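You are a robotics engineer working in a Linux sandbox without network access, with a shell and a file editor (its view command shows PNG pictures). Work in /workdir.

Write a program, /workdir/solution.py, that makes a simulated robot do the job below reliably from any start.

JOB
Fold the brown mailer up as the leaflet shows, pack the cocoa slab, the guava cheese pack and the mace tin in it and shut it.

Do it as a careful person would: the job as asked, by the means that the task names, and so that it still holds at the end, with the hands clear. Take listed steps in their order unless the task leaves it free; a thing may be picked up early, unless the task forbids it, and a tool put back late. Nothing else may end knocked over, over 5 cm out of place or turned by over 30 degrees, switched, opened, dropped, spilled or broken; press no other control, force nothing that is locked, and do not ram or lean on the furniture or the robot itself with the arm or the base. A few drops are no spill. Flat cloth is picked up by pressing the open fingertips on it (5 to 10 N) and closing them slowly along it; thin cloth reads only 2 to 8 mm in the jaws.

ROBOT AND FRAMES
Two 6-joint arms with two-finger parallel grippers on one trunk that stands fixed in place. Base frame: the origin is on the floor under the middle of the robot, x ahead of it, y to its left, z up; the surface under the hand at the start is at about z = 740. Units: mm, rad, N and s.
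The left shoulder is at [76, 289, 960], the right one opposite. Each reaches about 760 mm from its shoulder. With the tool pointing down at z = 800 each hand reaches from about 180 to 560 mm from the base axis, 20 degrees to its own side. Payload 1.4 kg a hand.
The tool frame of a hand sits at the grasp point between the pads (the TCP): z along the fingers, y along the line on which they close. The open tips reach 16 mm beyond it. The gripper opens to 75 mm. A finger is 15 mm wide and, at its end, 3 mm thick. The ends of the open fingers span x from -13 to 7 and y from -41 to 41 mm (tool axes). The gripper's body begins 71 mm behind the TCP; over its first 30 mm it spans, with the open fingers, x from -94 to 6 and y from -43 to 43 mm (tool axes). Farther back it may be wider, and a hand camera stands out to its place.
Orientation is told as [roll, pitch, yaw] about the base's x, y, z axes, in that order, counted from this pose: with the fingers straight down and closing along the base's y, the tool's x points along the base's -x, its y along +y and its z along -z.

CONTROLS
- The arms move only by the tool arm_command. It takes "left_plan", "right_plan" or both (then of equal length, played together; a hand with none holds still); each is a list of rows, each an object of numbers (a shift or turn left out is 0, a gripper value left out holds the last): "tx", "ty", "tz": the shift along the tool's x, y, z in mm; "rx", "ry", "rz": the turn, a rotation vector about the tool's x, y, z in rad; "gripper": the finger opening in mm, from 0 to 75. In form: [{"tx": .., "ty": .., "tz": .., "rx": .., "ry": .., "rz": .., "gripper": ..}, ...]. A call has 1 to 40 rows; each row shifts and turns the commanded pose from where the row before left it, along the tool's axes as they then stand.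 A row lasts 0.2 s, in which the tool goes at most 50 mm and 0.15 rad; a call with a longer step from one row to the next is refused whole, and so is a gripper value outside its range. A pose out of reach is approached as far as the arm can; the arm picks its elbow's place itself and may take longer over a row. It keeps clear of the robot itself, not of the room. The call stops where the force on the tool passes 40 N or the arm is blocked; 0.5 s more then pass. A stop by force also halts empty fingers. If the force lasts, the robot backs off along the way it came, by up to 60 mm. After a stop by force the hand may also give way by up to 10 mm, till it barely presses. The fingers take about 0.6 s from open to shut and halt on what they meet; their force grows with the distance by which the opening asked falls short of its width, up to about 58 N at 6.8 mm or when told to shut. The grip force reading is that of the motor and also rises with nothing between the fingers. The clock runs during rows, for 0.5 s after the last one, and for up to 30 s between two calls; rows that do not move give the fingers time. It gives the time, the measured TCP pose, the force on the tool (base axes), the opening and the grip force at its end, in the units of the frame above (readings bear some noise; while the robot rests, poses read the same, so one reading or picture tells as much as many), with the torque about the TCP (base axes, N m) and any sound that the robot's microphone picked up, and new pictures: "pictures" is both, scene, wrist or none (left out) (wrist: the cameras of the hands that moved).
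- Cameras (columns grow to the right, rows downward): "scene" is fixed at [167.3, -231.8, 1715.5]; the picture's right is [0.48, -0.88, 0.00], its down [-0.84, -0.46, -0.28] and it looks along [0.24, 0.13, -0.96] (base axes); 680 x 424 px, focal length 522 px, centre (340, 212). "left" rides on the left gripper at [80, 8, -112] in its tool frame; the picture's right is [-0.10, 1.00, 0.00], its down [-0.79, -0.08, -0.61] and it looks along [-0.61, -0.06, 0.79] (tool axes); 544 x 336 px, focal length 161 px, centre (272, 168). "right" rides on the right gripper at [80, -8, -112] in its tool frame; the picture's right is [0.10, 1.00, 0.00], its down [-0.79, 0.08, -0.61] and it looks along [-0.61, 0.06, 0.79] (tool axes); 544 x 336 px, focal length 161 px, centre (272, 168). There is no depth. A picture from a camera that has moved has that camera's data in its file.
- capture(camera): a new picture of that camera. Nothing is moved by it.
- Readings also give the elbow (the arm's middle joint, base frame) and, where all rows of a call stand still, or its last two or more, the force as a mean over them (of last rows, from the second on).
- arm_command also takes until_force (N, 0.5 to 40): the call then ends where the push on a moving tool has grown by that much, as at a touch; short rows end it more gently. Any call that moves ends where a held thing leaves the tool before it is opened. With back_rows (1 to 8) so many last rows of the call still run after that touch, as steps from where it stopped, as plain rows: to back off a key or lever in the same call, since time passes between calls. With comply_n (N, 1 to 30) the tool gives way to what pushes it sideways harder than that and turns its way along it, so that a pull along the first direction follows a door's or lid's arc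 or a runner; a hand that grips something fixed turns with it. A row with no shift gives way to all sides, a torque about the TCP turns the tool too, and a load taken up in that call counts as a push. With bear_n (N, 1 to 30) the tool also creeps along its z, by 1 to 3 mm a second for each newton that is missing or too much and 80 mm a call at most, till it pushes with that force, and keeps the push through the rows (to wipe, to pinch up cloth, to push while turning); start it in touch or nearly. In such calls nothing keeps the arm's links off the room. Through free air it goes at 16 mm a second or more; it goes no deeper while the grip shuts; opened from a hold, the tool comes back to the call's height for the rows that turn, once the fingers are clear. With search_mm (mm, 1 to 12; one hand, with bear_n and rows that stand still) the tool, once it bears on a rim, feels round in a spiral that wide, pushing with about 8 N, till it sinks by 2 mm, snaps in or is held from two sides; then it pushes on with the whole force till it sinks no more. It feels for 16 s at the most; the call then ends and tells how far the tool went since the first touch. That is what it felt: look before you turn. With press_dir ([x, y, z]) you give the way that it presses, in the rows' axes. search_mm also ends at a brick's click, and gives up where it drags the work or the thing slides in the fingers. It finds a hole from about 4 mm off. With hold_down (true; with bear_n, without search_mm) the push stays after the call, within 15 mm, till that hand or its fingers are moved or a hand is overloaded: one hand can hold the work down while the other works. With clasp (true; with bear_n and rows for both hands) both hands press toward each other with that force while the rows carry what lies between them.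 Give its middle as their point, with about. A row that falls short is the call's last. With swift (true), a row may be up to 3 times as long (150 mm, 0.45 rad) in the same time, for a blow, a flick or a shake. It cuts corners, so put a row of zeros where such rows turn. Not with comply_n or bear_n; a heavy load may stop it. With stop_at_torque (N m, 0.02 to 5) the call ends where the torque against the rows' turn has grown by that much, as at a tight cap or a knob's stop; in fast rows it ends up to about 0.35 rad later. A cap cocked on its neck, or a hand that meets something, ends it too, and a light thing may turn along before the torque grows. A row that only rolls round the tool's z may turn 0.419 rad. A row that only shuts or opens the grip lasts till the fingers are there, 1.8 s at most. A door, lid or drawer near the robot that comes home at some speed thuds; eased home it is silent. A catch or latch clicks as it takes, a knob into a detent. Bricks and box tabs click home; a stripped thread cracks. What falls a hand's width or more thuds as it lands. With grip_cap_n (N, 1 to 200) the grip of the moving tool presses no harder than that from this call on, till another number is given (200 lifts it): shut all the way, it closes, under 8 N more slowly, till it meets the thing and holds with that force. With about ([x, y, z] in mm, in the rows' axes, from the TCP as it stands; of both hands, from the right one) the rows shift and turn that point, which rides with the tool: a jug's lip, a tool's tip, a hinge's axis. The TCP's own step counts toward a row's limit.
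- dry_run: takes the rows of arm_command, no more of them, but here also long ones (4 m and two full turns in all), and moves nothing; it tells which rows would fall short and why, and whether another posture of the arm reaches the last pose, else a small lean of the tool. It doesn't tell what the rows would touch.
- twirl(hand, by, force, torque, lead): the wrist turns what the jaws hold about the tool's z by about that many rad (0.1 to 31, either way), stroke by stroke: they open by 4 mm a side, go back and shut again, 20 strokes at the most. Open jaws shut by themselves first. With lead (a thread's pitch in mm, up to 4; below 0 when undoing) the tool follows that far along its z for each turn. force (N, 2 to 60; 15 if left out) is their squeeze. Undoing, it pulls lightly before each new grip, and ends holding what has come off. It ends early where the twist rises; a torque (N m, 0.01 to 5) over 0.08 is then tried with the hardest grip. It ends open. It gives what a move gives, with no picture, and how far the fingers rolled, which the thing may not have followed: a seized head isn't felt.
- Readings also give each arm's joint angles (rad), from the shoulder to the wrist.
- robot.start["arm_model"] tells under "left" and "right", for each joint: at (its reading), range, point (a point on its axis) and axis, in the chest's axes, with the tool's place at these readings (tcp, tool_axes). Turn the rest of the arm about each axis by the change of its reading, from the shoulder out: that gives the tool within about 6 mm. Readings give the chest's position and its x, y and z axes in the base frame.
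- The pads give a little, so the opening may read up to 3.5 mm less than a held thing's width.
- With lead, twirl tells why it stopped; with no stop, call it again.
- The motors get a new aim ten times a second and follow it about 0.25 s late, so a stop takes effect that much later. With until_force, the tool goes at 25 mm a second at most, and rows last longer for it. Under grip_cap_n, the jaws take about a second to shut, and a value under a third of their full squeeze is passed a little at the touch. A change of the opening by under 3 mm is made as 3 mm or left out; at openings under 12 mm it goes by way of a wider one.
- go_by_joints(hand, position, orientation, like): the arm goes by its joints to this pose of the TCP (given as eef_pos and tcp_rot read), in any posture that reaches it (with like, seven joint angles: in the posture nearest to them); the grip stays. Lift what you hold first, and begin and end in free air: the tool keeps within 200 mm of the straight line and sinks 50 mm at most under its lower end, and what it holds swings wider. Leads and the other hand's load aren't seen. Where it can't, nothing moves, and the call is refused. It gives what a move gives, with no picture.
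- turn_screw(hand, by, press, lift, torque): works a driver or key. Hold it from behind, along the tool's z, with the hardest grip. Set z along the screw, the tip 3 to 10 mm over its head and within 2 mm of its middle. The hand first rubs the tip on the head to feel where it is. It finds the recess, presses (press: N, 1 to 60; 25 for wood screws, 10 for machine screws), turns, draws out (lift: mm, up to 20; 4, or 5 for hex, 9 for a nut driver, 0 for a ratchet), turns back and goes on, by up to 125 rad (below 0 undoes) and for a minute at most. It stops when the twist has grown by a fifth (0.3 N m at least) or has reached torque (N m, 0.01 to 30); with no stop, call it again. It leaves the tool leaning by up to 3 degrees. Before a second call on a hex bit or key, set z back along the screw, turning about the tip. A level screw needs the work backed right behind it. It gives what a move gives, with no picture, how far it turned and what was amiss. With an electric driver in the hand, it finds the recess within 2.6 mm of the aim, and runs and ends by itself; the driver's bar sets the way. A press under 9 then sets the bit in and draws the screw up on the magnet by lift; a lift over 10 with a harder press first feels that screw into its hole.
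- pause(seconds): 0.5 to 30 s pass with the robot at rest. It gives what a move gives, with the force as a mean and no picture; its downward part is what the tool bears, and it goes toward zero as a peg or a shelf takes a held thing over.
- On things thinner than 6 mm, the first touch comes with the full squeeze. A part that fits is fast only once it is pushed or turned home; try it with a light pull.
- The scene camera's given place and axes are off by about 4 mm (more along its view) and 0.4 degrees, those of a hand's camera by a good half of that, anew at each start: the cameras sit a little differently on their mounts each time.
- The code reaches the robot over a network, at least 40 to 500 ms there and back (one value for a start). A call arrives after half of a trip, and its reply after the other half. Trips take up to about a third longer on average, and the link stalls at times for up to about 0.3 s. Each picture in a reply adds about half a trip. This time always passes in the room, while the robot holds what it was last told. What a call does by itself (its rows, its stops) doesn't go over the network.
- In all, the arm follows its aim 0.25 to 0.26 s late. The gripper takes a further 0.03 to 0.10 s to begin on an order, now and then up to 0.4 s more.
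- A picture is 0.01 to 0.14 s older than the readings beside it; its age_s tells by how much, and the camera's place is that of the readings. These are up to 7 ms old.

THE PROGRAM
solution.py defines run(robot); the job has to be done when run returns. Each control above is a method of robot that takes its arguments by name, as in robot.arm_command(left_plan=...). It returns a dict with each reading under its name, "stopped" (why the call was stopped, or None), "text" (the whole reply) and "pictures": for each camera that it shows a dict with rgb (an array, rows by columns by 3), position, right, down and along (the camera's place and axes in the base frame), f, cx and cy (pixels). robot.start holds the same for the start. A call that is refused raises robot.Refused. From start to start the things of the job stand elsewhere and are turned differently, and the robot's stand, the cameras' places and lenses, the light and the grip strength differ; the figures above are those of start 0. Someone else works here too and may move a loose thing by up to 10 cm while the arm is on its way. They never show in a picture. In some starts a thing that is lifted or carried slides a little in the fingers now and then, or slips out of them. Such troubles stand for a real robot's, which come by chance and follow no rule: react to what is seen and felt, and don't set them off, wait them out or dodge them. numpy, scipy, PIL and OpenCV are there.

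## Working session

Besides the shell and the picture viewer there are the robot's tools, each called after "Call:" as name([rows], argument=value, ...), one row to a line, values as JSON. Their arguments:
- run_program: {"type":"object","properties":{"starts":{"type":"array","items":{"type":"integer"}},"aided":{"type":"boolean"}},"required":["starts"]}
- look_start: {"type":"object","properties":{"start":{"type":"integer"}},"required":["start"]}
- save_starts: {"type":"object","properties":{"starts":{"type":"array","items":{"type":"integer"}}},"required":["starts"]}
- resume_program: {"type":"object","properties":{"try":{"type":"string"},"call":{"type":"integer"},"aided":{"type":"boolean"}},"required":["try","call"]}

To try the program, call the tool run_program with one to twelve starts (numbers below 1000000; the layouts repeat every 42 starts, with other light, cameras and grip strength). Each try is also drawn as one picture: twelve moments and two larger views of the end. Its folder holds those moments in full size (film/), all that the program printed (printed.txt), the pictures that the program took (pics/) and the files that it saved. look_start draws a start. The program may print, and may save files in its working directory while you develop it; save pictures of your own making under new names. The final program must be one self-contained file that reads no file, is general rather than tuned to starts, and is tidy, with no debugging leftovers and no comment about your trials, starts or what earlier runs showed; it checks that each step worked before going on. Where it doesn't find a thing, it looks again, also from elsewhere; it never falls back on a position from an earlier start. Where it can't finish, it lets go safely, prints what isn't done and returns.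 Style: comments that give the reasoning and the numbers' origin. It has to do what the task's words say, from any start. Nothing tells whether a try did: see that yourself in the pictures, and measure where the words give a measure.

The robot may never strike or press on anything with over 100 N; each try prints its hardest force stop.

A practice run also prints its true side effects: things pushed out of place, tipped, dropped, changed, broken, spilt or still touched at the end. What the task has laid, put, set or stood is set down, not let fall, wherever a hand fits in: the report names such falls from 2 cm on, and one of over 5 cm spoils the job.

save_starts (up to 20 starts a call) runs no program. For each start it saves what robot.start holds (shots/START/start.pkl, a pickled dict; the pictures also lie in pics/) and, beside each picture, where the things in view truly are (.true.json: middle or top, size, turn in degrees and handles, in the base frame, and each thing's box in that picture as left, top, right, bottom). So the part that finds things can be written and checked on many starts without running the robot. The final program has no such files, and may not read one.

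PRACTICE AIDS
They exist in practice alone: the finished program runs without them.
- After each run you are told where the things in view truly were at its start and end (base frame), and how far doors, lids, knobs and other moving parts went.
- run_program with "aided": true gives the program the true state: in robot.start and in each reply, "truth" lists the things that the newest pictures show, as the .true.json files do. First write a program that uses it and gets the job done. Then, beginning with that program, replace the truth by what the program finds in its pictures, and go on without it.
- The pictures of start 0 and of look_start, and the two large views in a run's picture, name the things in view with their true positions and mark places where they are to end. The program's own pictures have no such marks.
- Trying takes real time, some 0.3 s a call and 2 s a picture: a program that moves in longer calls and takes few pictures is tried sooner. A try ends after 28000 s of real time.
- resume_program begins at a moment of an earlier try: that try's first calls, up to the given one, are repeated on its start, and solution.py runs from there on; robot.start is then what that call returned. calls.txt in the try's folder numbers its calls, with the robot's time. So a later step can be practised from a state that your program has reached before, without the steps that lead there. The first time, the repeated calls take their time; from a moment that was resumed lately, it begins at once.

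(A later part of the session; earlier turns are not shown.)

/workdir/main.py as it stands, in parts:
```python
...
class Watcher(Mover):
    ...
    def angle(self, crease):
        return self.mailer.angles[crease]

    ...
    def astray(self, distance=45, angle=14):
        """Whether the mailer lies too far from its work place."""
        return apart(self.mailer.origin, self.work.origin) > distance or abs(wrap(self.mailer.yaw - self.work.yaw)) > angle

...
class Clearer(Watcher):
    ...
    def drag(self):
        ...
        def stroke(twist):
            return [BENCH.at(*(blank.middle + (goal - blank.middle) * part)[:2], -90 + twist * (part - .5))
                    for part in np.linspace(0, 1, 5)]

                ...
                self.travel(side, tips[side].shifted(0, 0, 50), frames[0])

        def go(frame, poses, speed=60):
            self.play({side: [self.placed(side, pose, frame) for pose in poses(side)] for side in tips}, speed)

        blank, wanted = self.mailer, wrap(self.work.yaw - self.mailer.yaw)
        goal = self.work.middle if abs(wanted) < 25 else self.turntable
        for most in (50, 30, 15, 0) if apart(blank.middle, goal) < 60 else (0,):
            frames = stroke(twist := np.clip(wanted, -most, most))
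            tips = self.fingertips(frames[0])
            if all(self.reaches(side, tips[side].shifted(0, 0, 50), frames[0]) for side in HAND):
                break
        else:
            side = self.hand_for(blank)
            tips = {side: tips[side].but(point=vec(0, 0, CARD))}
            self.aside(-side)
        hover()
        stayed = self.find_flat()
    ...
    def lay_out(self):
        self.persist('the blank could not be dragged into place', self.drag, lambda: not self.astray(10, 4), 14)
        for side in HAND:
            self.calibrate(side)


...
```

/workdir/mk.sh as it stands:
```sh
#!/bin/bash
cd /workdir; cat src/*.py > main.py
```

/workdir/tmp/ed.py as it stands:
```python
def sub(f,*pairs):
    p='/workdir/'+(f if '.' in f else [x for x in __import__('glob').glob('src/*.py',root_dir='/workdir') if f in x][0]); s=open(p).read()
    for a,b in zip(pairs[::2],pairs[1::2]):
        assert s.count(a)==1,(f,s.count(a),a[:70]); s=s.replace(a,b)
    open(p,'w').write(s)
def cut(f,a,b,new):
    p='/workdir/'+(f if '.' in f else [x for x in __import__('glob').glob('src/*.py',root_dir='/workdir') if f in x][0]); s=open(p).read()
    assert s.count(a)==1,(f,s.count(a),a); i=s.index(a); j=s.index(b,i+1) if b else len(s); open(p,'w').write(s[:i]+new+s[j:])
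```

```bash
cd /workdir/tmp && cat > e10.py <<'E'
from ed import *
sub('70',"""            frames = stroke(twist := np.clip(wanted, -most, most))
""","""            # The first 4 degrees or so are lost before the card follows.
            frames = stroke(twist := np.clip(wanted + np.clip(wanted, -4, 4), -most, most))
""","lambda: not self.astray(10, 4), 14)","lambda: not self.astray(10, 4), 24)")
E
python3 e10.py; cd ..; ./mk.sh; awk '/STEP the front/,/STEP the back/' runs/095_start1056/dev.txt | cut -c1-150 | sed 's/^  //' | head -75; sed -n 250,465p src/80_fold.py; for r in runs/09[05]*; do echo ${r#runs/} $(tail -1 $r/printed.txt | sed 's/@[0-9]*//g'); done
```

```text
@190 354s STEP the front wall
@190 354s try 1: the front wall would not stand
193 see r prise_front/approach/look ok 1 0.94/89 [0 4 0] 
195 see r insist/prise_front/look ok 1 0.94/81 [0 4 1] 
198 368s insist/prise_front F=13 r[ 34 -52   1]g65.8
199 370s insist/prise_front F=0 at=(374,17,742,-73,0) r[ 36 -46  -4]g42.8
200 372s insist/prise_front at=(380,20,742,-72,0) r[ 34 -46  39]g74.8
202 see r insist/measure_front/look ok 1 0.96/94 [0 1 0] F:1/0 fe+:-1/0 fe-:0/0
@202 376s try 2: the front wall would not stand
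205 see r prise_front/approach/look ok 1 0.97/89 [1 3 0] 
207 see r insist/prise_front/look ok 1 0.95/79 [1 3 0] 
210 391s insist/prise_front at=(377,20,742,-72,0) r[ 34 -49  -1]g45.1
211 394s insist/prise_front at=(383,22,742,-72,0) r[ 34 -46  39]g74.6
213 see r insist/measure_front/look ok 1 0.96/94 [0 1 0] F:1/0 fe+:-1/0 fe-:-0/0
@213 398s try 3: the front wall would not stand
216 see r prise_front/approach/look ok 1 0.97/89 [1 3 1] 
218 see r insist/prise_front/look ok 1 0.96/82 [1 3 1] 
221 412s insist/prise_front F=13 r[ 35 -52   1]g66.5
222 414s insist/prise_front F=4 at=(380,21,742,-72,0) r[ 34 -47  -3]g42.0
223 416s insist/prise_front at=(385,22,742,-71,0) r[ 34 -47  40]g74.8
225 see r insist/measure_front/look ok 1 0.95/94 [-1  2  0] F:4/4 fe+:-1/0 fe-:1/0
@225 420s try 4: the front wall would not stand
228 see r prise_front/approach/look ok 1 0.96/89 [0 4 0] 
230 see r insist/prise_front/look ok 1 0.95/74 [0 4 0] 
233 435s insist/prise_front F=13 r[ 34 -53   1]g61.9
234 436s insist/prise_front F=28 r[ 35 -54   1]g61.3
236 442s insist/prise_front F=11 r[ 35 -48  40]g75.0
238 see r insist/measure_front/look ok 1 0.95/94 [-2  2  0] F:10/11 fe+:-3/0 fe-:1/0
@238 446s try 5: the front wall would not stand
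241 see l pin/approach/look ok 1 0.93/104 [0 1 0] 
244 see r push_front/approach/look ok 1 0.95/80 [1 3 0] 
246 467s insist/push_front/sweep F=146 fe+=-24 fe-=-24 r[26 -7 31]g74.8
247 493s insist/push_front/wait F=157 fe+=-65 fe-=-65
248 496s insist/push_front/sweep F=94 fe+=-36 fe-=-36 r[ 23 -61  50]g74.6
254 see r insist/measure_front/look ok 1 0.90/88 [-1  2  0] F:93/94 fe+:-25/-36 fe-:-32/-36
@254 509s STEP the back wall
    def raise_front(self):
        side = -self.lead_side
        self.insist('the front wall would not stand',
                    lambda: self.push_front(side) if self.angle('front') > 8 else self.prise_front(side),
                    partial(self.measure_front, side), lambda: self.angle('front') > 72, 12)

    def measure_back(self, side):
        self.expect({'lid': 0, 'flap': 0})
        self.look(side, facing(vec(50, 70, 50), aimed(40, 0, 90), 170), wall_shapes('back', -15))

    def lift_back(self, side):
        """The other hand tips the blank by its front wall, so that a finger gets under the flap."""
        self.stand_by(side)
        self.hold(-side, LOW_PINCH)
        under = Pose(vec(30, 226, 4), aimed(36, 0, 90), 0, fingertip(0, 1))
        self.approach(side, under.shifted(100, -5, 35))
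        tipped = [LOW_PINCH.turned(EY, angle, EX * 128) for angle in (0, 7, 14)]
        self.move(-side, tipped[1:], 60)
        self.move(side, [under.shifted(70, 0, 0), under], 80)
        self.move(side, [behind_back(15)], 60, other=tipped[::-1])
        self.release(-side)
        self.pin(-side, PIN_FOR_BACK, 22, blind=True)  # the blank is still propped on the finger
        # Beyond 78 degrees the flap would meet the hand that pins the floor.
        self.sweep(side, behind_back, (15, .5), (50, 1.1), (82, 1.2))
        self.wait(6)
        self.sweep(side, behind_back, (82, 1), (30, 0))
        self.move(side, [behind_back(28).shifted(130, 0, 10)])
        self.unpin(-side)

    def push_back(self, side):
        self.stand_by(side)
        self.pin(-side, PIN_OUTSIDE, 26)
        start = min(self.angle('back') - 15, 70)
        self.approach(side, behind_back(start).shifted(110, 0, 10))
        self.move(side, [behind_back(start)])
        self.sweep(side, behind_back, (start, 0), (95, 1.5), (135, 5), (150, 13))
        self.wait(20)
        self.sweep(side, partial(behind_back, low=True), (150, 4), (80, 0))
        self.move(side, [behind_back(75, low=True).shifted(110, 0, 20)])
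        self.unpin(-side)

    def raise_back(self):
        side = self.lead_side
        self.insist('the back wall would not stand',
                    lambda: self.push_back(side) if self.angle('back') > 28 else self.lift_back(side),
                    partial(self.measure_back, side), lambda: self.angle('back') > 83, 8)

    def square_up(self, side):
        """With both walls up the box is short, and can be shifted away from the trunk."""
        def room(x):
            return on_map(self.board, np.array([vec(x + 200, y, 0) for y in range(-200, 201, 20)])).min()

        def shift():
            self.stand_by(-side)
            self.hold(side, LOW_PINCH)
            self.look(-side, FROM_CORNER)

        self.work = self.mailer.at(max(range(370, 391, 5), key=lambda x: (min(room(x), 10), x)), 0, -90)
        self.persist('the box could not be set square', shift, lambda: not self.astray(14, 5))

    # Ears and side walls

    def push_ear(self, side, wall):
        name, path = sided(wall + ' ear', side), partial(behind_ear, wall)
        self.hold(-side, self.grip_of(-side), 8)
        start = min(self.angle(name), 70) - 30
        self.approach(side, path(start).shifted(50, 0, 45))
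        self.move(side, [path(start).shifted(20, 0, 12), path(start)], 80)
        self.sweep(side, path, (start, 0), (max(50, start + 10), 1.8), (95, 2.5), (150, 3.5))
        self.wait(15)
        self.sweep(side, path, (150, 2), (70, 0))
        self.move(side, [path(70).shifted(60, 0, 45)], 120)
        self.expect({name: 90})

    def measure_ear(self, side, wall):
        self.look(side, facing(vec(80, 0, 30), aimed(50, 10, 80), 130),
                  anywhere('back', 50, 110), anywhere(sided(wall + ' ear', side), -40, 130))

    def right_back(self, side):
        """An ear leaves its wall leaning out, and would then keep the side wall's top from closing.
        But from 91 degrees on the lid's wing would catch the rising side, so the wall is nudged
        up from below, far from its crease."""
        self.hold(-side, LOW_PINCH, 8)
        start, aim = self.angle('back') - 10, 87
        self.approach(side, behind_back(start).shifted(110, 0, 10))
        self.move(side, [behind_back(start)], 120)
        for _ in range(4):
            self.move(side, [behind_back(angle) for angle in (aim - 5, aim, aim, aim, 79)], 40)
            if not self.see(side, anywhere('back', 60, 100)) or self.angle('back') > 86:
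                break
            aim += min(88 - self.angle('back'), 3)
        self.move(side, [behind_back(75).shifted(120, 0, 10)])
        if self.angle('back') < 83:
            raise Mishap('the back wall still leans')

    def get_under(self, side):
        """The holder tips the box until the finger can slip under the flat side's end."""
        holder, grip = -side, self.grip_of(-side)
        self.approach(side, under_side(2).shifted(65, 0, 50))
        pivot, most = (FLOOR_U + CARD / 2, 7) if holder in self.locked else (128, 11)
        tipped = [grip.turned(EY, angle, EX * pivot) for angle in (0, most / 2, most)]
        self.move(holder, tipped[1:], 60)
        self.move(side, [under_side(2).shifted(50, 0, 0), under_side(2).shifted(-8, 0, 0)], 80)
        self.move(holder, tipped[1::-1] + [grip.pressing(8)], 60)

    def raise_side(self, side, start):
        """Swing the straight side up on the finger, with a look half way and one at the top."""
        creases, half = side_creases(side), max(45, start + 10)
        self.sweep(side, under_side, (start, 0), (half, 1))
        if self.see(side, side_shapes(side, [(0, 0), (8, 7)])) and self.angle(creases[0]) < half - 20:
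            raise Mishap('the finger is not under the side')
        self.sweep(side, under_side, (half, 1), (94, 1.4))
        self.expect(dict(zip(creases, (90, 10, 8))), 2)
        if not self.locked and self.see(side, anywhere('back', 60, 100)) and self.angle('back') < 82:
            self.sweep(side, under_side, (94, 0), (25, 0))
            raise Mishap('the side has knocked the back wall')

    def roll_side(self, side, outer, bent):
        """Raise the outer wall and roll the inner one over the ears, into the fork of the jaws.
        After an earlier try the outer wall has risen, and the inner one may be bent over."""
        holder, start = -side, max(3, outer - 20)
        grip = HIGH_PINCH if self.locked and bent > 60 else self.grip_of(holder)
        self.hold(holder, grip, 8 * (outer > 12))
        if bent > 60:
            self.approach(side, against_side(start).shifted(50, 0, 20))
            self.sweep(side, against_side, (start, 0), (90, 2))
        else:
            if outer > 12:
                self.approach(side, under_side(start).shifted(65, 0, 10))
            else:
                self.get_under(side)
            self.raise_side(side, start)
            self.move(side, [over_top(angle, 3) for angle in (105, 118, 132, 145)], 40)
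        if grip is WALL_GRIP:
            self.release(holder)  # there is no room for it beside the upright fork
        self.move(side, [astride(55, 45, tilt=30, force=(-2, 0, -2.5)), astride(55, 45, tilt=20, force=(-1, 0, -3)),
                         astride(55, 45, tilt=10, force=(0, 0, -3)), astride(55, 45, force=(0, 0, -3))], 40)
        self.move(side, [astride(38, 45, force=(0, 0, -2.5)), astride(15, 45, force=(0, 0, -2))], 40)

    def stroke_side(self, side, width):
        """Grip the double wall lightly and pull it down until the tab clicks or the pads slide.
        The wall gives with a snap, so the grip often comes out too hard; it is then taken anew,
        with a corrected width (8.5 N per mm).  Returns that width."""
        arm, clicks = self.arms[side], self.clicks
        for _ in range(5):
            self.move(side, [astride(20, 9, 13.5)] * 2 + [astride(28, 9, 13.5)] * 2)
            grip = astride(28, 9, width)
            self.move(side, [grip] * 4)
            width = min(width + np.clip((arm.squeeze - 12) / 8.5, -.6, .3), 9.6)
            if 6 < arm.squeeze < 18 or self.clicks > clicks:
                break
        for down in 12, 17, 22:
            if self.clicks == clicks and self.where(side, grip.tool).point[2] > 17:
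                self.move(side, [grip.pressing(down)] * 2)
        self.move(side, [grip.shifted(0, 0, -6)])
        return width

    def squeeze_side(self, side):
        """A hard squeeze low down brings the tab to its slot, but the pads then keep the inner
        wall from sinking.  So a light stroke follows, and both are repeated until the tab clicks."""
        arm, clicks, light = self.arms[side], self.clicks, 7.8
        for force in 30, 36, 42, 42, 42:
            widths = [w for w in (40, 33, 26, 20, 15, 11) if w < arm.gap] + [10] * 5
            self.move(side, [astride(16, width, 0) for width in widths], 60, grip_cap_n=force)
            if 7 < arm.gap < 10 and self.clicks == clicks:
                light = self.stroke_side(side, light)
            if arm.gap < 7 or self.clicks > clicks:  # under 7 mm it is no double wall
                return
            self.move(side, [astride(18, 9, arm.gap + 5)] * 2)

    def measure_side(self, side):
        if side not in self.locked:
            self.release(-side)
            self.look(side, FROM_CORNER, anywhere('back', 60, 100), side_shapes(side, SIDE_BENDS))

    def lock_side(self, side):
        """One try at rolling a side wall in until its tab clicks.  A press on the ridge levels it,
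        and also sends home a tab that has only just entered its slot."""
        if not self.locked and self.angle('back') < 85:
            self.right_back(side)
        outer, top, inner = map(self.angle, side_creases(side))
        clicks = self.clicks
        if outer > 75:
            self.approach(side, WALL_GRIP.but(gap=45).shifted(0, 0, 60))
            self.move(side, [astride(16, 20, 45)], 80)
        else:
            self.expect(dict(zip(side_creases(side), (outer, top, inner))))
            self.roll_side(side, outer, top + inner)
        self.squeeze_side(side)
        # Without the click the wall may spring open, so the jaws make room for it.
        width = 26 if self.clicks > clicks else 70
        self.move(side, [astride(20, part, width) for part in np.linspace(9, width, 4)] + [astride(100, width)], 80)
        if self.clicks == clicks:
            self.measure_side(side)
            if self.angle(sided('outer', side)) < 82:
                return
        ears = [sided(wall + ' ear', side) for wall in ('front', 'back')]
        self.expect({**dict.fromkeys(ears + ['front', 'back'], 89), **dict(zip(side_creases(side), (90, 86, 94)))}, .5)
        self.approach(side, ON_RIDGE.shifted(0, 0, 45), wherever=True)
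        self.move(side, touch(ON_RIDGE, 20) + [ON_RIDGE.pressing(20)] * 4, 60)
        self.move(side, [ON_RIDGE, ON_RIDGE.shifted(0, 0, 40)], 80)

    def fold_side(self, side):
        def check():
            if self.clicks > clicks:
                self.locked.add(side)
            self.measure_side(side)

        for wall in 'back', 'front':  # the other way round, the finger would flick the front ear out
            self.insist(f'a {wall} ear would not stay in', partial(self.push_ear, side, wall),
                        partial(self.measure_ear, side, wall), lambda: self.angle(sided(wall + ' ear', side)) > 72)
        clicks = self.clicks
        self.insist('a side wall would not lock', partial(self.lock_side, side), check, lambda: side in self.locked)
        self.release(-side)


090_start172 0[] 1[0,0,1] 2[7] 3[2] 4[2] 5[1] 6[1,1,1] 7[1,1,1] 8[1] 9[1] 10[1] 11[1] 12[1] 13[1,1] DONE n=466 963s real 1483s
090_start173 0[] 1[0,1,2] 2[7] 3[3] 4[2] 5[1] 6[1,1,1] 7[1,1,1] 8[1] 9[1] 10[1] 11[1] 12[1] 13[1,1] DONE n=483 1002s real 1536s
090_start176 0[] 1[1,1,1] 2[2] 3[2] 4[2] 5[1] 6[1,1,1] 7[1,1,1] 8[1] 9[1] 10[1] 11[1] 12[1] 13[1,1] DONE n=440 947s real 1447s
090_start185 0[] 1[0,2,1] 2[8] 3[2] 4[2] 5[1] 6[1,1,1] 7[1,1,1] 8[1] 9[1] 10[1] 11[1] 12[1] 13[1,1] DONE n=481 1101s real 1649s
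090_start190 0[] 1[0,1,0] 2[6] 3[2] 4[2] 5[1] 6[1,1,1] 7[1,1,1] 8[1] 9[1] 10[1] 11[1] 12[1] 13[1,1] DONE n=445 1039s real 1550s
090_start192 0[] 1[1,1,1] 2[5] 3[3] 4[2] 5[1] 6[1,1,1] 7[1,1,1] 8[1] 9[1] 10[1] 11[1] 12[1] 13[1,1] DONE n=503 1021s real 1620s
090_start202 0[] 1[0,2,1] 2[2] 3[2] 4[2] 5[1] 6[1,1,2] 7[1,1,1] 8[1] 9[1] 10[1] 11[1] 12[1] 13[1,1] DONE n=453 967s real 1464s
090_start203 0[] 1[0,0,1] 2[7] 3[2] 4[2] 5[1] 6[1,1,2] 7[1,1,1] 8[1] 9[1] 10[1] 11[1] 12[1] 13[1,1] DONE n=482 1065s real 1632s
090_start204 0[] 1[0,1,1] 2[1] FAIL Failed the mailer is not to be seen n=99 175s real 159s
090_start206 0[] 1[0,1,1] 2[8] 3[3] 4[2] 5[1] 6[1,1,1] 7[1,1,1] 8[1] 9[1] 10[2] 11[1] 12[1] 13[1,1] DONE n=493 1037s real 1585s
090_start208 0[] 1[0,1,2] 2[2] 3[3] 4[2] 5[1] 6[1,1,1] 7[1,1,3] 8[1] 9[1] 10[1] 11[1] 12[1] 13[1,1] DONE n=474 1192s real 1818s
090_start209 0[] 1[1,1,1] 2[2] 3[3] 4[2] 5[1] 6[1,1,1] 7[1,1,1] 8[1] 9[1] 10[1] 11[1] 12[1] 13[1,1] DONE n=441 1001s real 1466s
095_start1008 0[] 1[0,1,1] 2[3] 3[3] 4[2] 5[1] 6[1,1,1] 7[1,1,1] 8[1] 9[1] 10[1] 11[1] 12[1] 13[1,1] DONE n=441 1007s real 1464s
095_start1013 0[] 1[0,1,1] 2[7] 3[4] 4[2] 5[1] 6[1,1,1] 7[1,1,1] 8[1] 9[1] 10[1] 11[1] 12[1] 13[1,1] DONE n=503 1143s real 1588s
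095_start1022 0[] 1[0,2,1] 2[4] 3[2] 4[2] 5[1] 6[1,1,1] 7[1,1,1] 8[1] 9[1] 10[1] 11[1] 12[1] 13[1,1] DONE n=439 944s real 1379s
095_start1024 0[] 1[0,1,1] 2[13] 3[2] 4[2] 5[1] 6[1,1,1] 7[1,1,1] 8[1] 9[1] 10[1] 11[1] 12[1] 13[1,1] DONE n=546 1282s real 1853s
095_start1029 0[] 1[1,1,1] 2[5] 3[3] 4[2] 5[1] 6[1,1,1] 7[1,1,1] 8[1] 9[1] 10[1] 11[1] 12[1] 13[1,1] DONE n=473 1032s real 1487s
095_start1043 0[] 1[0,0,2] 2[8] 3[3] 4[2] 5[1] 6[1,1,1] 7[1,1,1] 8[1] 9[1] 10[1] 11[1] 12[1] 13[1,1] DONE n=489 1226s real 1788s
095_start1046 0[] FAIL Failed the blank and the three goods were not all found n=99 162s real 142s
095_start1052 0[] 1[0,1,1] 2[3] 3[4] 4[2] 5[1] 6[1,1,1] 7[1,1,1] 8[1] 9[1] 10[1] 11[1] 12[1] 13[1, 6] FAIL Failed the lid would not stay shut n=572 1348s real 1856s
095_start1056 0[] 1[0,1,1] 2[10] 3[5] 4[2] 5[1] 6[1,1,1] 7[1,1,1] 8[1] 9[1] 10[2] 11[1] 12[1] 13[1,1] DONE n=539 1237s real 1788s
095_start202 0[] 1[0,1,1] 2[2] 3[3] 4[2] 5[1] 6[1,1,1] 7[1,1,1] 8[1] 9[1] 10[1] 11[1] 12[1] 13[1,1] DONE n=439 936s real 1403s
095_start203 0[] 1[0,0,1] 2[6] 3[3] 4[2] 5[1] 6[1,1,1] 7[1,1,1] 8[1] 9[2] 10[1] 11[1] 12[1] 13[1,1] DONE n=472 1044s real 1527s
095_start204 0[] 1[1, 3] FAIL Failed the cocoa slab is not to be seen n=142 249s real 205s
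```

```bash
cd /workdir/tmp && cat > e11.py <<'E'
from ed import *
sub('80',"lambda: self.angle('front') > 72, 12)","lambda: self.angle('front') > 72, 24)")
E
python3 e11.py; cd ..; ./mk.sh; cp main.py tmp/main_098.py
```

```text
(no output)
```

Call:
run_program(starts=[204,211,212,213,214,215,216,217,218,219,220,221], aided=true)

```text
start 204: the program ran to its end; ended at 1337 s after 614 calls; force stops 0; side effects: none; picture: runs/098_start204/film.png
truly, at the start (base frame, mm): brown mailer middle [269.0, -56.0, 741.0], turned -138.0 degrees; cocoa slab middle [241.0, 285.0, 748.0], turned -178.0 degrees; brown mailer inside top [271.0, -59.0, 743.0], turned -138.0 degrees; guava cheese pack middle [378.0, 276.0, 748.0], turned 177.0 degrees; mace tin middle [264.0, -390.0, 748.0], turned 46.0 degrees; brown mailer left inner wall middle [408.0, 68.0, 741.0], turned to -0.0 degrees (shut 90.0, open 0.0); brown mailer left wall top middle [382.0, 45.0, 741.0], turned to -0.0 degrees (shut 90.0, open 0.0); brown mailer left front ear middle [290.0, 74.0, 741.0], turned to -0.0 degrees (shut 90.0, open 0.0); brown mailer left outer wall middle [355.0, 21.0, 741.0], turned to -0.0 degrees (shut 90.0, open 0.0); brown mailer back wall middle [324.0, -119.0, 741.0], turned to -0.0 degrees (shut 90.0, open 0.0); brown mailer right back ear middle [247.0, -186.0, 741.0], turned to 0.0 degrees (shut 90.0, open 0.0); brown mailer lid middle [379.0, -180.0, 741.0], turned to -0.0 degrees (shut 90.0, open 0.0); brown mailer right lid wing middle [307.0, -244.0, 741.0], turned to 0.0 degrees (shut 90.0, open 0.0); brown mailer right outer wall middle [182.0, -133.0, 741.0], turned to -0.0 degrees (shut 90.0, open 0.0); brown mailer right wall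 top middle [155.0, -157.0, 741.0], turned to -0.0 degrees (shut 90.0, open 0.0); brown mailer left back ear middle [400.0, -49.0, 741.0], turned to 0.0 degrees (shut 90.0, open 0.0)
truly, at the end (base frame, mm): brown mailer middle [390.0, 3.0, 741.0], turned -90.0 degrees; brown mailer left wall top middle [390.0, 83.0, 807.0], turned to 87.0 degrees (shut 90.0, open 0.0); brown mailer right wall top middle [390.0, -77.0, 807.0], turned to 87.8 degrees (shut 90.0, open 0.0); brown mailer left outer wall middle [390.0, 87.0, 774.0], turned to 89.6 degrees (shut 90.0, open 0.0); brown mailer left inner wall middle [390.0, 79.0, 775.0], turned to 92.3 degrees (shut 90.0, open 0.0); brown mailer right outer wall middle [390.0, -80.0, 774.0], turned to 89.6 degrees (shut 90.0, open 0.0); brown mailer right inner wall middle [390.0, -73.0, 775.0], turned to 91.6 degrees (shut 90.0, open 0.0); brown mailer lid middle [390.0, 3.0, 804.0], turned to 91.5 degrees (shut 90.0, open 0.0); brown mailer front wall middle [338.0, 3.0, 774.0], turned to 89.2 degrees (shut 90.0, open 0.0); brown mailer back wall middle [441.0, 3.0, 774.0], turned to 91.2 degrees (shut 90.0, open 0.0); leaflet middle [700.0, 4.0, 873.0], turned -104.0 degrees
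truly, parts that move: brown mailer left inner wall turns from 90 (shut) to 0 (open) degrees: -0 at the start, -0 to 110.3 on the way, 92.3 at the end; brown mailer left wall top turns from 90 (shut) to 0 (open) degrees: -0 at the start, -0 to 98.3 on the way, 87 at the end; brown mailer left front ear turns from 90 (shut) to 0 (open) degrees: -0 at the start, -49.9 to 139.3 on the way, 89.4 at the end; brown mailer left outer wall turns from 90 (shut) to 0 (open) degrees: -0 at the start, -0 to 90.4 on the way, 89.6 at the end; brown mailer back wall turns from 90 (shut) to 0 (open) degrees: -0 at the start, -0.1 to 154 on the way, 91.2 at the end; brown mailer right back ear turns from 90 (shut) to 0 (open) degrees: 0 at the start, -50.7 to 164.8 on the way, 89.5 at the end; brown mailer lid turns from 90 (shut) to 0 (open) degrees: -0 at the start, -9.5 to 91.5 on the way, 91.5 at the end; brown mailer right lid wing turns from 90 (shut) to 0 (open) degrees: 0 at the start, 0 to 172 on the way, 95.4 at the end
   149 prise_front/stand_by/travel CLIP left  row 7: would meet the robot's body; short by 19.0 mm and 0.105 rad)
   150 stand_by/travel/settle CLIP left  row 1: would meet the robot's body; short by 21.0 mm and 0.105 rad)
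   155 insist/prise_front CLIP right row 2: would meet the robot's body; short by 5.0 mm and 0.017 rad)
0@0[] 1@50[1,1,1] 2@82[4] 3@148[10] 4@277[2] 5@313[1] 6@326[1,1,1] 7@379[1,1,1] 8@428[1] 9@442[1] 10@507[2] 11@528[1] 12@545[1] 13@562[1,1] DONE n=614 1335s real 1905s

start 211: the program ran to its end; ended at 1019 s after 434 calls; force stops 0; side effects: none; picture: runs/098_start211/film.png
truly, at the start (base frame, mm): brown mailer middle [451.0, -135.0, 741.0], turned -67.0 degrees; cocoa slab middle [532.0, 127.0, 748.0], turned 18.0 degrees; brown mailer inside top [455.0, -133.0, 743.0], turned -67.0 degrees; guava cheese pack middle [312.0, 153.0, 748.0], turned -74.0 degrees; mace tin middle [383.0, -506.0, 748.0], turned -3.0 degrees; brown mailer left inner wall middle [380.0, 38.0, 741.0], turned to -0.0 degrees (shut 90.0, open 0.0); brown mailer left wall top middle [393.0, 5.0, 741.0], turned to -0.0 degrees (shut 90.0, open 0.0); brown mailer left front ear middle [336.0, -72.0, 741.0], turned to -0.0 degrees (shut 90.0, open 0.0); brown mailer right front ear middle [415.0, -261.0, 741.0], turned to -0.0 degrees (shut 90.0, open 0.0); brown mailer left outer wall middle [407.0, -28.0, 741.0], turned to -0.0 degrees (shut 90.0, open 0.0); brown mailer front wall middle [374.0, -167.0, 741.0], turned to 0.0 degrees (shut 90.0, open 0.0); brown mailer right outer wall middle [496.0, -242.0, 741.0], turned to -0.0 degrees (shut 90.0, open 0.0); brown mailer left back ear middle [488.0, -8.0, 741.0], turned to 0.0 degrees (shut 90.0, open 0.0); brown mailer right wall top middle [510.0, -275.0, 741.0], turned to -0.0 degrees (shut 90.0, open 0.0); brown mailer right inner wall middle [523.0, -307.0, 741.0], turned to -0.0 degrees (shut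 90.0, open 0.0); brown mailer right back ear middle [567.0, -198.0, 741.0], turned to 0.0 degrees (shut 90.0, open 0.0)
truly, at the end (base frame, mm): brown mailer left wall top middle [402.0, 87.0, 807.0], turned to 88.6 degrees (shut 90.0, open 0.0); brown mailer right wall top middle [397.0, -73.0, 807.0], turned to 88.8 degrees (shut 90.0, open 0.0); brown mailer left outer wall middle [402.0, 91.0, 774.0], turned to 89.6 degrees (shut 90.0, open 0.0); brown mailer left inner wall middle [402.0, 84.0, 775.0], turned to 90.8 degrees (shut 90.0, open 0.0); brown mailer right outer wall middle [396.0, -76.0, 774.0], turned to 89.6 degrees (shut 90.0, open 0.0); brown mailer right inner wall middle [397.0, -69.0, 775.0], turned to 90.5 degrees (shut 90.0, open 0.0); brown mailer right lid wing middle [399.0, -63.0, 781.0], turned to 95.4 degrees (shut 90.0, open 0.0); brown mailer lid middle [400.0, 7.0, 804.0], turned to 91.5 degrees (shut 90.0, open 0.0); brown mailer front wall middle [347.0, 9.0, 774.0], turned to 89.2 degrees (shut 90.0, open 0.0); brown mailer back wall middle [450.0, 5.0, 774.0], turned to 91.2 degrees (shut 90.0, open 0.0)
truly, parts that move: brown mailer left inner wall turns from 90 (shut) to 0 (open) degrees: -0 at the start, -0 to 112 on the way, 90.8 at the end; brown mailer left wall top turns from 90 (shut) to 0 (open) degrees: -0 at the start, -0 to 99 on the way, 88.6 at the end; brown mailer left front ear turns from 90 (shut) to 0 (open) degrees: -0 at the start, -55.2 to 139.8 on the way, 89.4 at the end; brown mailer right front ear turns from 90 (shut) to 0 (open) degrees: -0 at the start, -55.2 to 142.8 on the way, 89.4 at the end; brown mailer left outer wall turns from 90 (shut) to 0 (open) degrees: -0 at the start, -0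 to 90.4 on the way, 89.6 at the end; brown mailer front wall turns from 90 (shut) to 0 (open) degrees: 0 at the start, 0 to 154 on the way, 89.2 at the end; brown mailer right outer wall turns from 90 (shut) to 0 (open) degrees: -0 at the start, -0 to 90.4 on the way, 89.6 at the end; brown mailer left back ear turns from 90 (shut) to 0 (open) degrees: 0 at the start, -29.3 to 158.7 on the way, 89.5 at the end
0@0[] 1@50[0,1,1] 2@70[3] 3@127[2] 4@155[2] 5@190[1] 6@199[1,1,1] 7@258[1,1,1] 8@306[1] 9@320[1] 10@334[1] 11@348[1] 12@365[1] 13@382[1,1] DONE n=434 1017s real 1615s

start 212: the program ran to its end; ended at 1108 s after 445 calls; force stops 0; side effects: none; picture: runs/098_start212/film.png
truly, at the start (base frame, mm): brown mailer middle [340.0, -126.0, 741.0], turned -102.0 degrees; cocoa slab middle [306.0, 180.0, 748.0], turned -119.0 degrees; brown mailer inside top [344.0, -126.0, 743.0], turned -102.0 degrees; guava cheese pack middle [521.0, 42.0, 748.0], turned -76.0 degrees; mace tin middle [362.0, -436.0, 748.0], turned -143.0 degrees; brown mailer left front ear middle [281.0, -8.0, 741.0], turned to -0.0 degrees (shut 90.0, open 0.0); brown mailer left outer wall middle [364.0, -12.0, 741.0], turned to -0.0 degrees (shut 90.0, open 0.0); brown mailer left wall top middle [372.0, 23.0, 741.0], turned to -0.0 degrees (shut 90.0, open 0.0); brown mailer left inner wall middle [379.0, 57.0, 741.0], turned to -0.0 degrees (shut 90.0, open 0.0); brown mailer front wall middle [259.0, -109.0, 741.0], turned to 0.0 degrees (shut 90.0, open 0.0); brown mailer left back ear middle [442.0, -42.0, 741.0], turned to 0.0 degrees (shut 90.0, open 0.0); brown mailer right outer wall middle [317.0, -239.0, 741.0], turned to -0.0 degrees (shut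 90.0, open 0.0); brown mailer right wall top middle [309.0, -274.0, 741.0], turned to -0.0 degrees (shut 90.0, open 0.0); brown mailer right inner wall middle [302.0, -308.0, 741.0], turned to -0.0 degrees (shut 90.0, open 0.0); brown mailer right front ear middle [239.0, -209.0, 741.0], turned to -0.0 degrees (shut 90.0, open 0.0); brown mailer right back ear middle [400.0, -243.0, 741.0], turned to 0.0 degrees (shut 90.0, open 0.0)
truly, at the end (base frame, mm): brown mailer middle [391.0, -4.0, 741.0], turned -89.0 degrees; brown mailer right wall top middle [392.0, -84.0, 807.0], turned to 88.5 degrees (shut 90.0, open 0.0); brown mailer left wall top middle [390.0, 76.0, 807.0], turned to 88.0 degrees (shut 90.0, open 0.0); brown mailer right outer wall middle [392.0, -88.0, 774.0], turned to 89.6 degrees (shut 90.0, open 0.0); brown mailer left outer wall middle [389.0, 79.0, 774.0], turned to 89.6 degrees (shut 90.0, open 0.0); brown mailer right inner wall middle [392.0, -81.0, 775.0], turned to 90.9 degrees (shut 90.0, open 0.0); brown mailer left inner wall middle [390.0, 72.0, 775.0], turned to 91.4 degrees (shut 90.0, open 0.0); brown mailer lid middle [391.0, -4.0, 804.0], turned to 91.5 degrees (shut 90.0, open 0.0); brown mailer front wall middle [339.0, -5.0, 774.0], turned to 89.2 degrees (shut 90.0, open 0.0); brown mailer back wall middle [442.0, -3.0, 774.0], turned to 91.1 degrees (shut 90.0, open 0.0); leaflet middle [733.0, -137.0, 873.0], turned -95.0 degrees
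truly, parts that move: brown mailer left front ear turns from 90 (shut) to 0 (open) degrees: -0 at the start, -54.3 to 138.9 on the way, 89.4 at the end; brown mailer left outer wall turns from 90 (shut) to 0 (open) degrees: -0 at the start, -0 to 90.4 on the way, 89.6 at the end; brown mailer left wall top turns from 90 (shut) to 0 (open) degrees: -0 at the start, -0 to 99 on the way, 88 at the end; brown mailer left inner wall turns from 90 (shut) to 0 (open) degrees: -0 at the start, -0 to 110.3 on the way, 91.4 at the end; brown mailer front wall turns from 90 (shut) to 0 (open) degrees: 0 at the start, 0 to 153.7 on the way, 89.2 at the end; brown mailer left back ear turns from 90 (shut) to 0 (open) degrees: 0 at the start, -46.1 to 160.7 on the way, 89.5 at the end; brown mailer right outer wall turns from 90 (shut) to 0 (open) degrees: -0 at the start, -0 to 90.4 on the way, 89.6 at the end; brown mailer right wall top turns from 90 (shut) to 0 (open) degrees: -0 at the start, -0 to 99 on the way, 88.5 at the end
   424 insist/tuck/follow STOP row 1 (right hand): the held thing left the tool; the commanded pose is
0@0[] 1@50[0,1,1] 2@70[3] 3@127[3] 4@167[2] 5@202[1] 6@211[1,1,1] 7@265[1,1,1] 8@316[1] 9@330[1] 10@344[1] 11@358[1] 12@375[1] 13@392[1,1] DONE n=445 1106s real 1628s

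start 213: the program ran to its end; ended at 1179 s after 461 calls; force stops 0; side effects: none; picture: runs/098_start213/film.png
truly, at the start (base frame, mm): brown mailer middle [393.0, -39.0, 741.0], turned -135.0 degrees; cocoa slab middle [492.0, 321.0, 748.0], turned 96.0 degrees; brown mailer inside top [396.0, -42.0, 743.0], turned -135.0 degrees; guava cheese pack middle [613.0, 189.0, 748.0], turned 21.0 degrees; mace tin middle [626.0, -364.0, 748.0], turned -76.0 degrees; brown mailer right back ear middle [378.0, -170.0, 741.0], turned to 0.0 degrees (shut 90.0, open 0.0); brown mailer right outer wall middle [310.0, -120.0, 741.0], turned to -0.0 degrees (shut 90.0, open 0.0); brown mailer right wall top middle [285.0, -146.0, 741.0], turned to -0.0 degrees (shut 90.0, open 0.0); brown mailer front wall middle [334.0, 21.0, 741.0], turned to 0.0 degrees (shut 90.0, open 0.0); brown mailer right inner wall middle [260.0, -170.0, 741.0], turned to -0.0 degrees (shut 90.0, open 0.0); brown mailer left front ear middle [407.0, 92.0, 741.0], turned to -0.0 degrees (shut 90.0, open 0.0); brown mailer right lid wing middle [442.0, -224.0, 741.0], turned to 0.0 degrees (shut 90.0, open 0.0); brown mailer back wall middle [452.0, -99.0, 741.0], turned to -0.0 degrees (shut 90.0, open 0.0); brown mailer right front ear middle [262.0, -52.0, 741.0], turned to -0.0 degrees (shut 90.0, open 0.0); brown mailer lid middle [510.0, -157.0, 741.0], turned to -0.0 degrees (shut 90.0, open 0.0); brown mailer left outer wall middle [475.0, 43.0, 741.0], turned to -0.0 degrees (shut 90.0, open 0.0)
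truly, at the end (base frame, mm): brown mailer middle [360.0, 4.0, 741.0], turned -91.0 degrees; brown mailer left wall top middle [362.0, 84.0, 807.0], turned to 87.2 degrees (shut 90.0, open 0.0); brown mailer right wall top middle [358.0, -76.0, 807.0], turned to 89.5 degrees (shut 90.0, open 0.0); brown mailer left outer wall middle [362.0, 87.0, 774.0], turned to 89.6 degrees (shut 90.0, open 0.0); brown mailer left inner wall middle [362.0, 80.0, 775.0], turned to 92.1 degrees (shut 90.0, open 0.0); brown mailer right outer wall middle [358.0, -80.0, 774.0], turned to 89.6 degrees (shut 90.0, open 0.0); brown mailer right inner wall middle [358.0, -73.0, 775.0], turned to 89.8 degrees (shut 90.0, open 0.0); brown mailer lid middle [360.0, 4.0, 804.0], turned to 91.5 degrees (shut 90.0, open 0.0); brown mailer front wall middle [308.0, 5.0, 774.0], turned to 89.2 degrees (shut 90.0, open 0.0); brown mailer back wall middle [411.0, 3.0, 774.0], turned to 91.1 degrees (shut 90.0, open 0.0)
truly, parts that move: brown mailer right back ear turns from 90 (shut) to 0 (open) degrees: 0 at the start, -37.7 to 168.5 on the way, 89.5 at the end; brown mailer right outer wall turns from 90 (shut) to 0 (open) degrees: -0 at the start, -0 to 90.4 on the way, 89.6 at the end; brown mailer right wall top turns from 90 (shut) to 0 (open) degrees: -0 at the start, -0 to 98.8 on the way, 89.5 at the end; brown mailer front wall turns from 90 (shut) to 0 (open) degrees: 0 at the start, 0 to 157.6 on the way, 89.2 at the end; brown mailer right inner wall turns from 90 (shut) to 0 (open) degrees: -0 at the start, -0 to 110 on the way, 89.8 at the end; brown mailer left front ear turns from 90 (shut) to 0 (open) degrees: -0 at the start, -66.9 to 140.7 on the way, 89.4 at the end;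 brown mailer right lid wing turns from 90 (shut) to 0 (open) degrees: 0 at the start, 0 to 172 on the way, 97.4 at the end; brown mailer back wall turns from 90 (shut) to 0 (open) degrees: -0 at the start, -0 to 150.7 on the way, 91.1 at the end
0@0[] 1@50[1,1,1] 2@80[4] 3@146[3] 4@186[2] 5@221[1] 6@230[1,1,1] 7@284[1,1,1] 8@332[1] 9@347[1] 10@361[1] 11@375[1] 12@392[1] 13@409[1,1] DONE n=461 1177s real 1752s

start 214: the program ran to its end; ended at 935 s after 439 calls; force stops 0; side effects: none; picture: runs/098_start214/film.png
truly, at the start (base frame, mm): brown mailer middle [426.0, -34.0, 741.0], turned -170.0 degrees; cocoa slab middle [237.0, 364.0, 748.0], turned -80.0 degrees; brown mailer inside top [427.0, -38.0, 743.0], turned -170.0 degrees; guava cheese pack middle [218.0, 274.0, 748.0], turned -3.0 degrees; mace tin middle [353.0, -364.0, 748.0], turned -51.0 degrees; brown mailer right back ear middle [339.0, -133.0, 741.0], turned to 0.0 degrees (shut 90.0, open 0.0); brown mailer right outer wall middle [312.0, -54.0, 741.0], turned to -0.0 degrees (shut 90.0, open 0.0); brown mailer right wall top middle [276.0, -60.0, 741.0], turned to -0.0 degrees (shut 90.0, open 0.0); brown mailer right inner wall middle [242.0, -67.0, 741.0], turned to -0.0 degrees (shut 90.0, open 0.0); brown mailer right lid wing middle [360.0, -214.0, 741.0], turned to 0.0 degrees (shut 90.0, open 0.0); brown mailer back wall middle [441.0, -117.0, 741.0], turned to -0.0 degrees (shut 90.0, open 0.0); brown mailer right front ear middle [311.0, 29.0, 741.0], turned to -0.0 degrees (shut 90.0, open 0.0); brown mailer front wall middle [411.0, 48.0, 741.0], turned to 0.0 degrees (shut 90.0, open 0.0); brown mailer lid middle [455.0, -198.0, 741.0], turned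 to -0.0 degrees (shut 90.0, open 0.0); brown mailer left front ear middle [513.0, 65.0, 741.0], turned to -0.0 degrees (shut 90.0, open 0.0); brown mailer left back ear middle [541.0, -98.0, 741.0], turned to 0.0 degrees (shut 90.0, open 0.0)
truly, at the end (base frame, mm): brown mailer left wall top middle [378.0, 80.0, 807.0], turned to 89.0 degrees (shut 90.0, open 0.0); brown mailer right wall top middle [382.0, -80.0, 806.0], turned to 91.9 degrees (shut 90.0, open 0.0); brown mailer left outer wall middle [377.0, 83.0, 774.0], turned to 89.6 degrees (shut 90.0, open 0.0); brown mailer left inner wall middle [378.0, 76.0, 775.0], turned to 90.3 degrees (shut 90.0, open 0.0); brown mailer right outer wall middle [382.0, -84.0, 774.0], turned to 89.6 degrees (shut 90.0, open 0.0); brown mailer right inner wall middle [382.0, -77.0, 775.0], turned to 87.5 degrees (shut 90.0, open 0.0); brown mailer lid middle [380.0, 0.0, 804.0], turned to 91.5 degrees (shut 90.0, open 0.0); brown mailer front wall middle [328.0, -2.0, 774.0], turned to 89.2 degrees (shut 90.0, open 0.0)
truly, parts that move: brown mailer right back ear turns from 90 (shut) to 0 (open) degrees: 0 at the start, -44.3 to 172 on the way, 89.5 at the end; brown mailer right outer wall turns from 90 (shut) to 0 (open) degrees: -0 at the start, -0 to 90.4 on the way, 89.6 at the end; brown mailer right wall top turns from 90 (shut) to 0 (open) degrees: -0 at the start, -0 to 98.8 on the way, 91.9 at the end; brown mailer right inner wall turns from 90 (shut) to 0 (open) degrees: -0 at the start, -0 to 110.5 on the way, 87.5 at the end; brown mailer right lid wing turns from 90 (shut) to 0 (open) degrees: 0 at the start, 0 to 172 on the way, 95 at the end; brown mailer back wall turns from 90 (shut) to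 0 (open) degrees: -0 at the start, -0 to 152.3 on the way, 91.1 at the end; brown mailer right front ear turns from 90 (shut) to 0 (open) degrees: -0 at the start, -63.2 to 141.4 on the way, 89.4 at the end; brown mailer front wall turns from 90 (shut) to 0 (open) degrees: 0 at the start, 0 to 156.4 on the way, 89.2 at the end
0@0[] 1@50[0,0,1] 2@60[5] 3@135[2] 4@162[2] 5@197[1] 6@206[1,1,1] 7@259[1,1,1] 8@309[1] 9@323[1] 10@337[1] 11@351[1] 12@368[1] 13@385[1,1] DONE n=439 935s real 1415s

start 215: the program ran to its end; ended at 1109 s after 499 calls; force stops 0; side effects: none; picture: runs/098_start215/film.png
truly, at the start (base frame, mm): brown mailer middle [371.0, -16.0, 741.0], turned 51.0 degrees; cocoa slab middle [250.0, 339.0, 748.0], turned -5.0 degrees; brown mailer inside top [368.0, -13.0, 743.0], turned 51.0 degrees; guava cheese pack middle [475.0, 362.0, 748.0], turned -154.0 degrees; mace tin middle [483.0, -195.0, 748.0], turned 32.0 degrees; brown mailer left back ear middle [242.0, -43.0, 741.0], turned to 0.0 degrees (shut 90.0, open 0.0); brown mailer back wall middle [305.0, 37.0, 741.0], turned to -0.0 degrees (shut 90.0, open 0.0); brown mailer right lid wing middle [302.0, 163.0, 741.0], turned to 0.0 degrees (shut 90.0, open 0.0); brown mailer left outer wall middle [298.0, -106.0, 741.0], turned to -0.0 degrees (shut 90.0, open 0.0); brown mailer left lid wing middle [181.0, 15.0, 741.0], turned to 0.0 degrees (shut 90.0, open 0.0); brown mailer left wall top middle [275.0, -134.0, 741.0], turned to -0.0 degrees (shut 90.0, open 0.0); brown mailer lid middle [241.0, 89.0, 741.0], turned to -0.0 degrees (shut 90.0, open 0.0); brown mailer right back ear middle [371.0, 116.0, 741.0], turned to 0.0 degrees (shut 90.0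, open 0.0); brown mailer left inner wall middle [253.0, -161.0, 741.0], turned to -0.0 degrees (shut 90.0, open 0.0); brown mailer left front ear middle [370.0, -147.0, 741.0], turned to -0.0 degrees (shut 90.0, open 0.0); brown mailer front wall middle [436.0, -68.0, 741.0], turned to 0.0 degrees (shut 90.0, open 0.0)
truly, at the end (base frame, mm): brown mailer middle [389.0, 0.0, 741.0], turned -88.0 degrees; brown mailer left wall top middle [387.0, 80.0, 807.0], turned to 89.3 degrees (shut 90.0, open 0.0); brown mailer right wall top middle [392.0, -80.0, 807.0], turned to 90.3 degrees (shut 90.0, open 0.0); brown mailer left outer wall middle [386.0, 83.0, 774.0], turned to 89.6 degrees (shut 90.0, open 0.0); brown mailer left inner wall middle [387.0, 76.0, 775.0], turned to 90.0 degrees (shut 90.0, open 0.0); brown mailer right outer wall middle [392.0, -84.0, 774.0], turned to 89.6 degrees (shut 90.0, open 0.0); brown mailer right inner wall middle [392.0, -77.0, 775.0], turned to 89.0 degrees (shut 90.0, open 0.0); brown mailer lid middle [389.0, 0.0, 804.0], turned to 91.5 degrees (shut 90.0, open 0.0); brown mailer front wall middle [337.0, -2.0, 774.0], turned to 89.2 degrees (shut 90.0, open 0.0); brown mailer back wall middle [440.0, 1.0, 774.0], turned to 91.2 degrees (shut 90.0, open 0.0)
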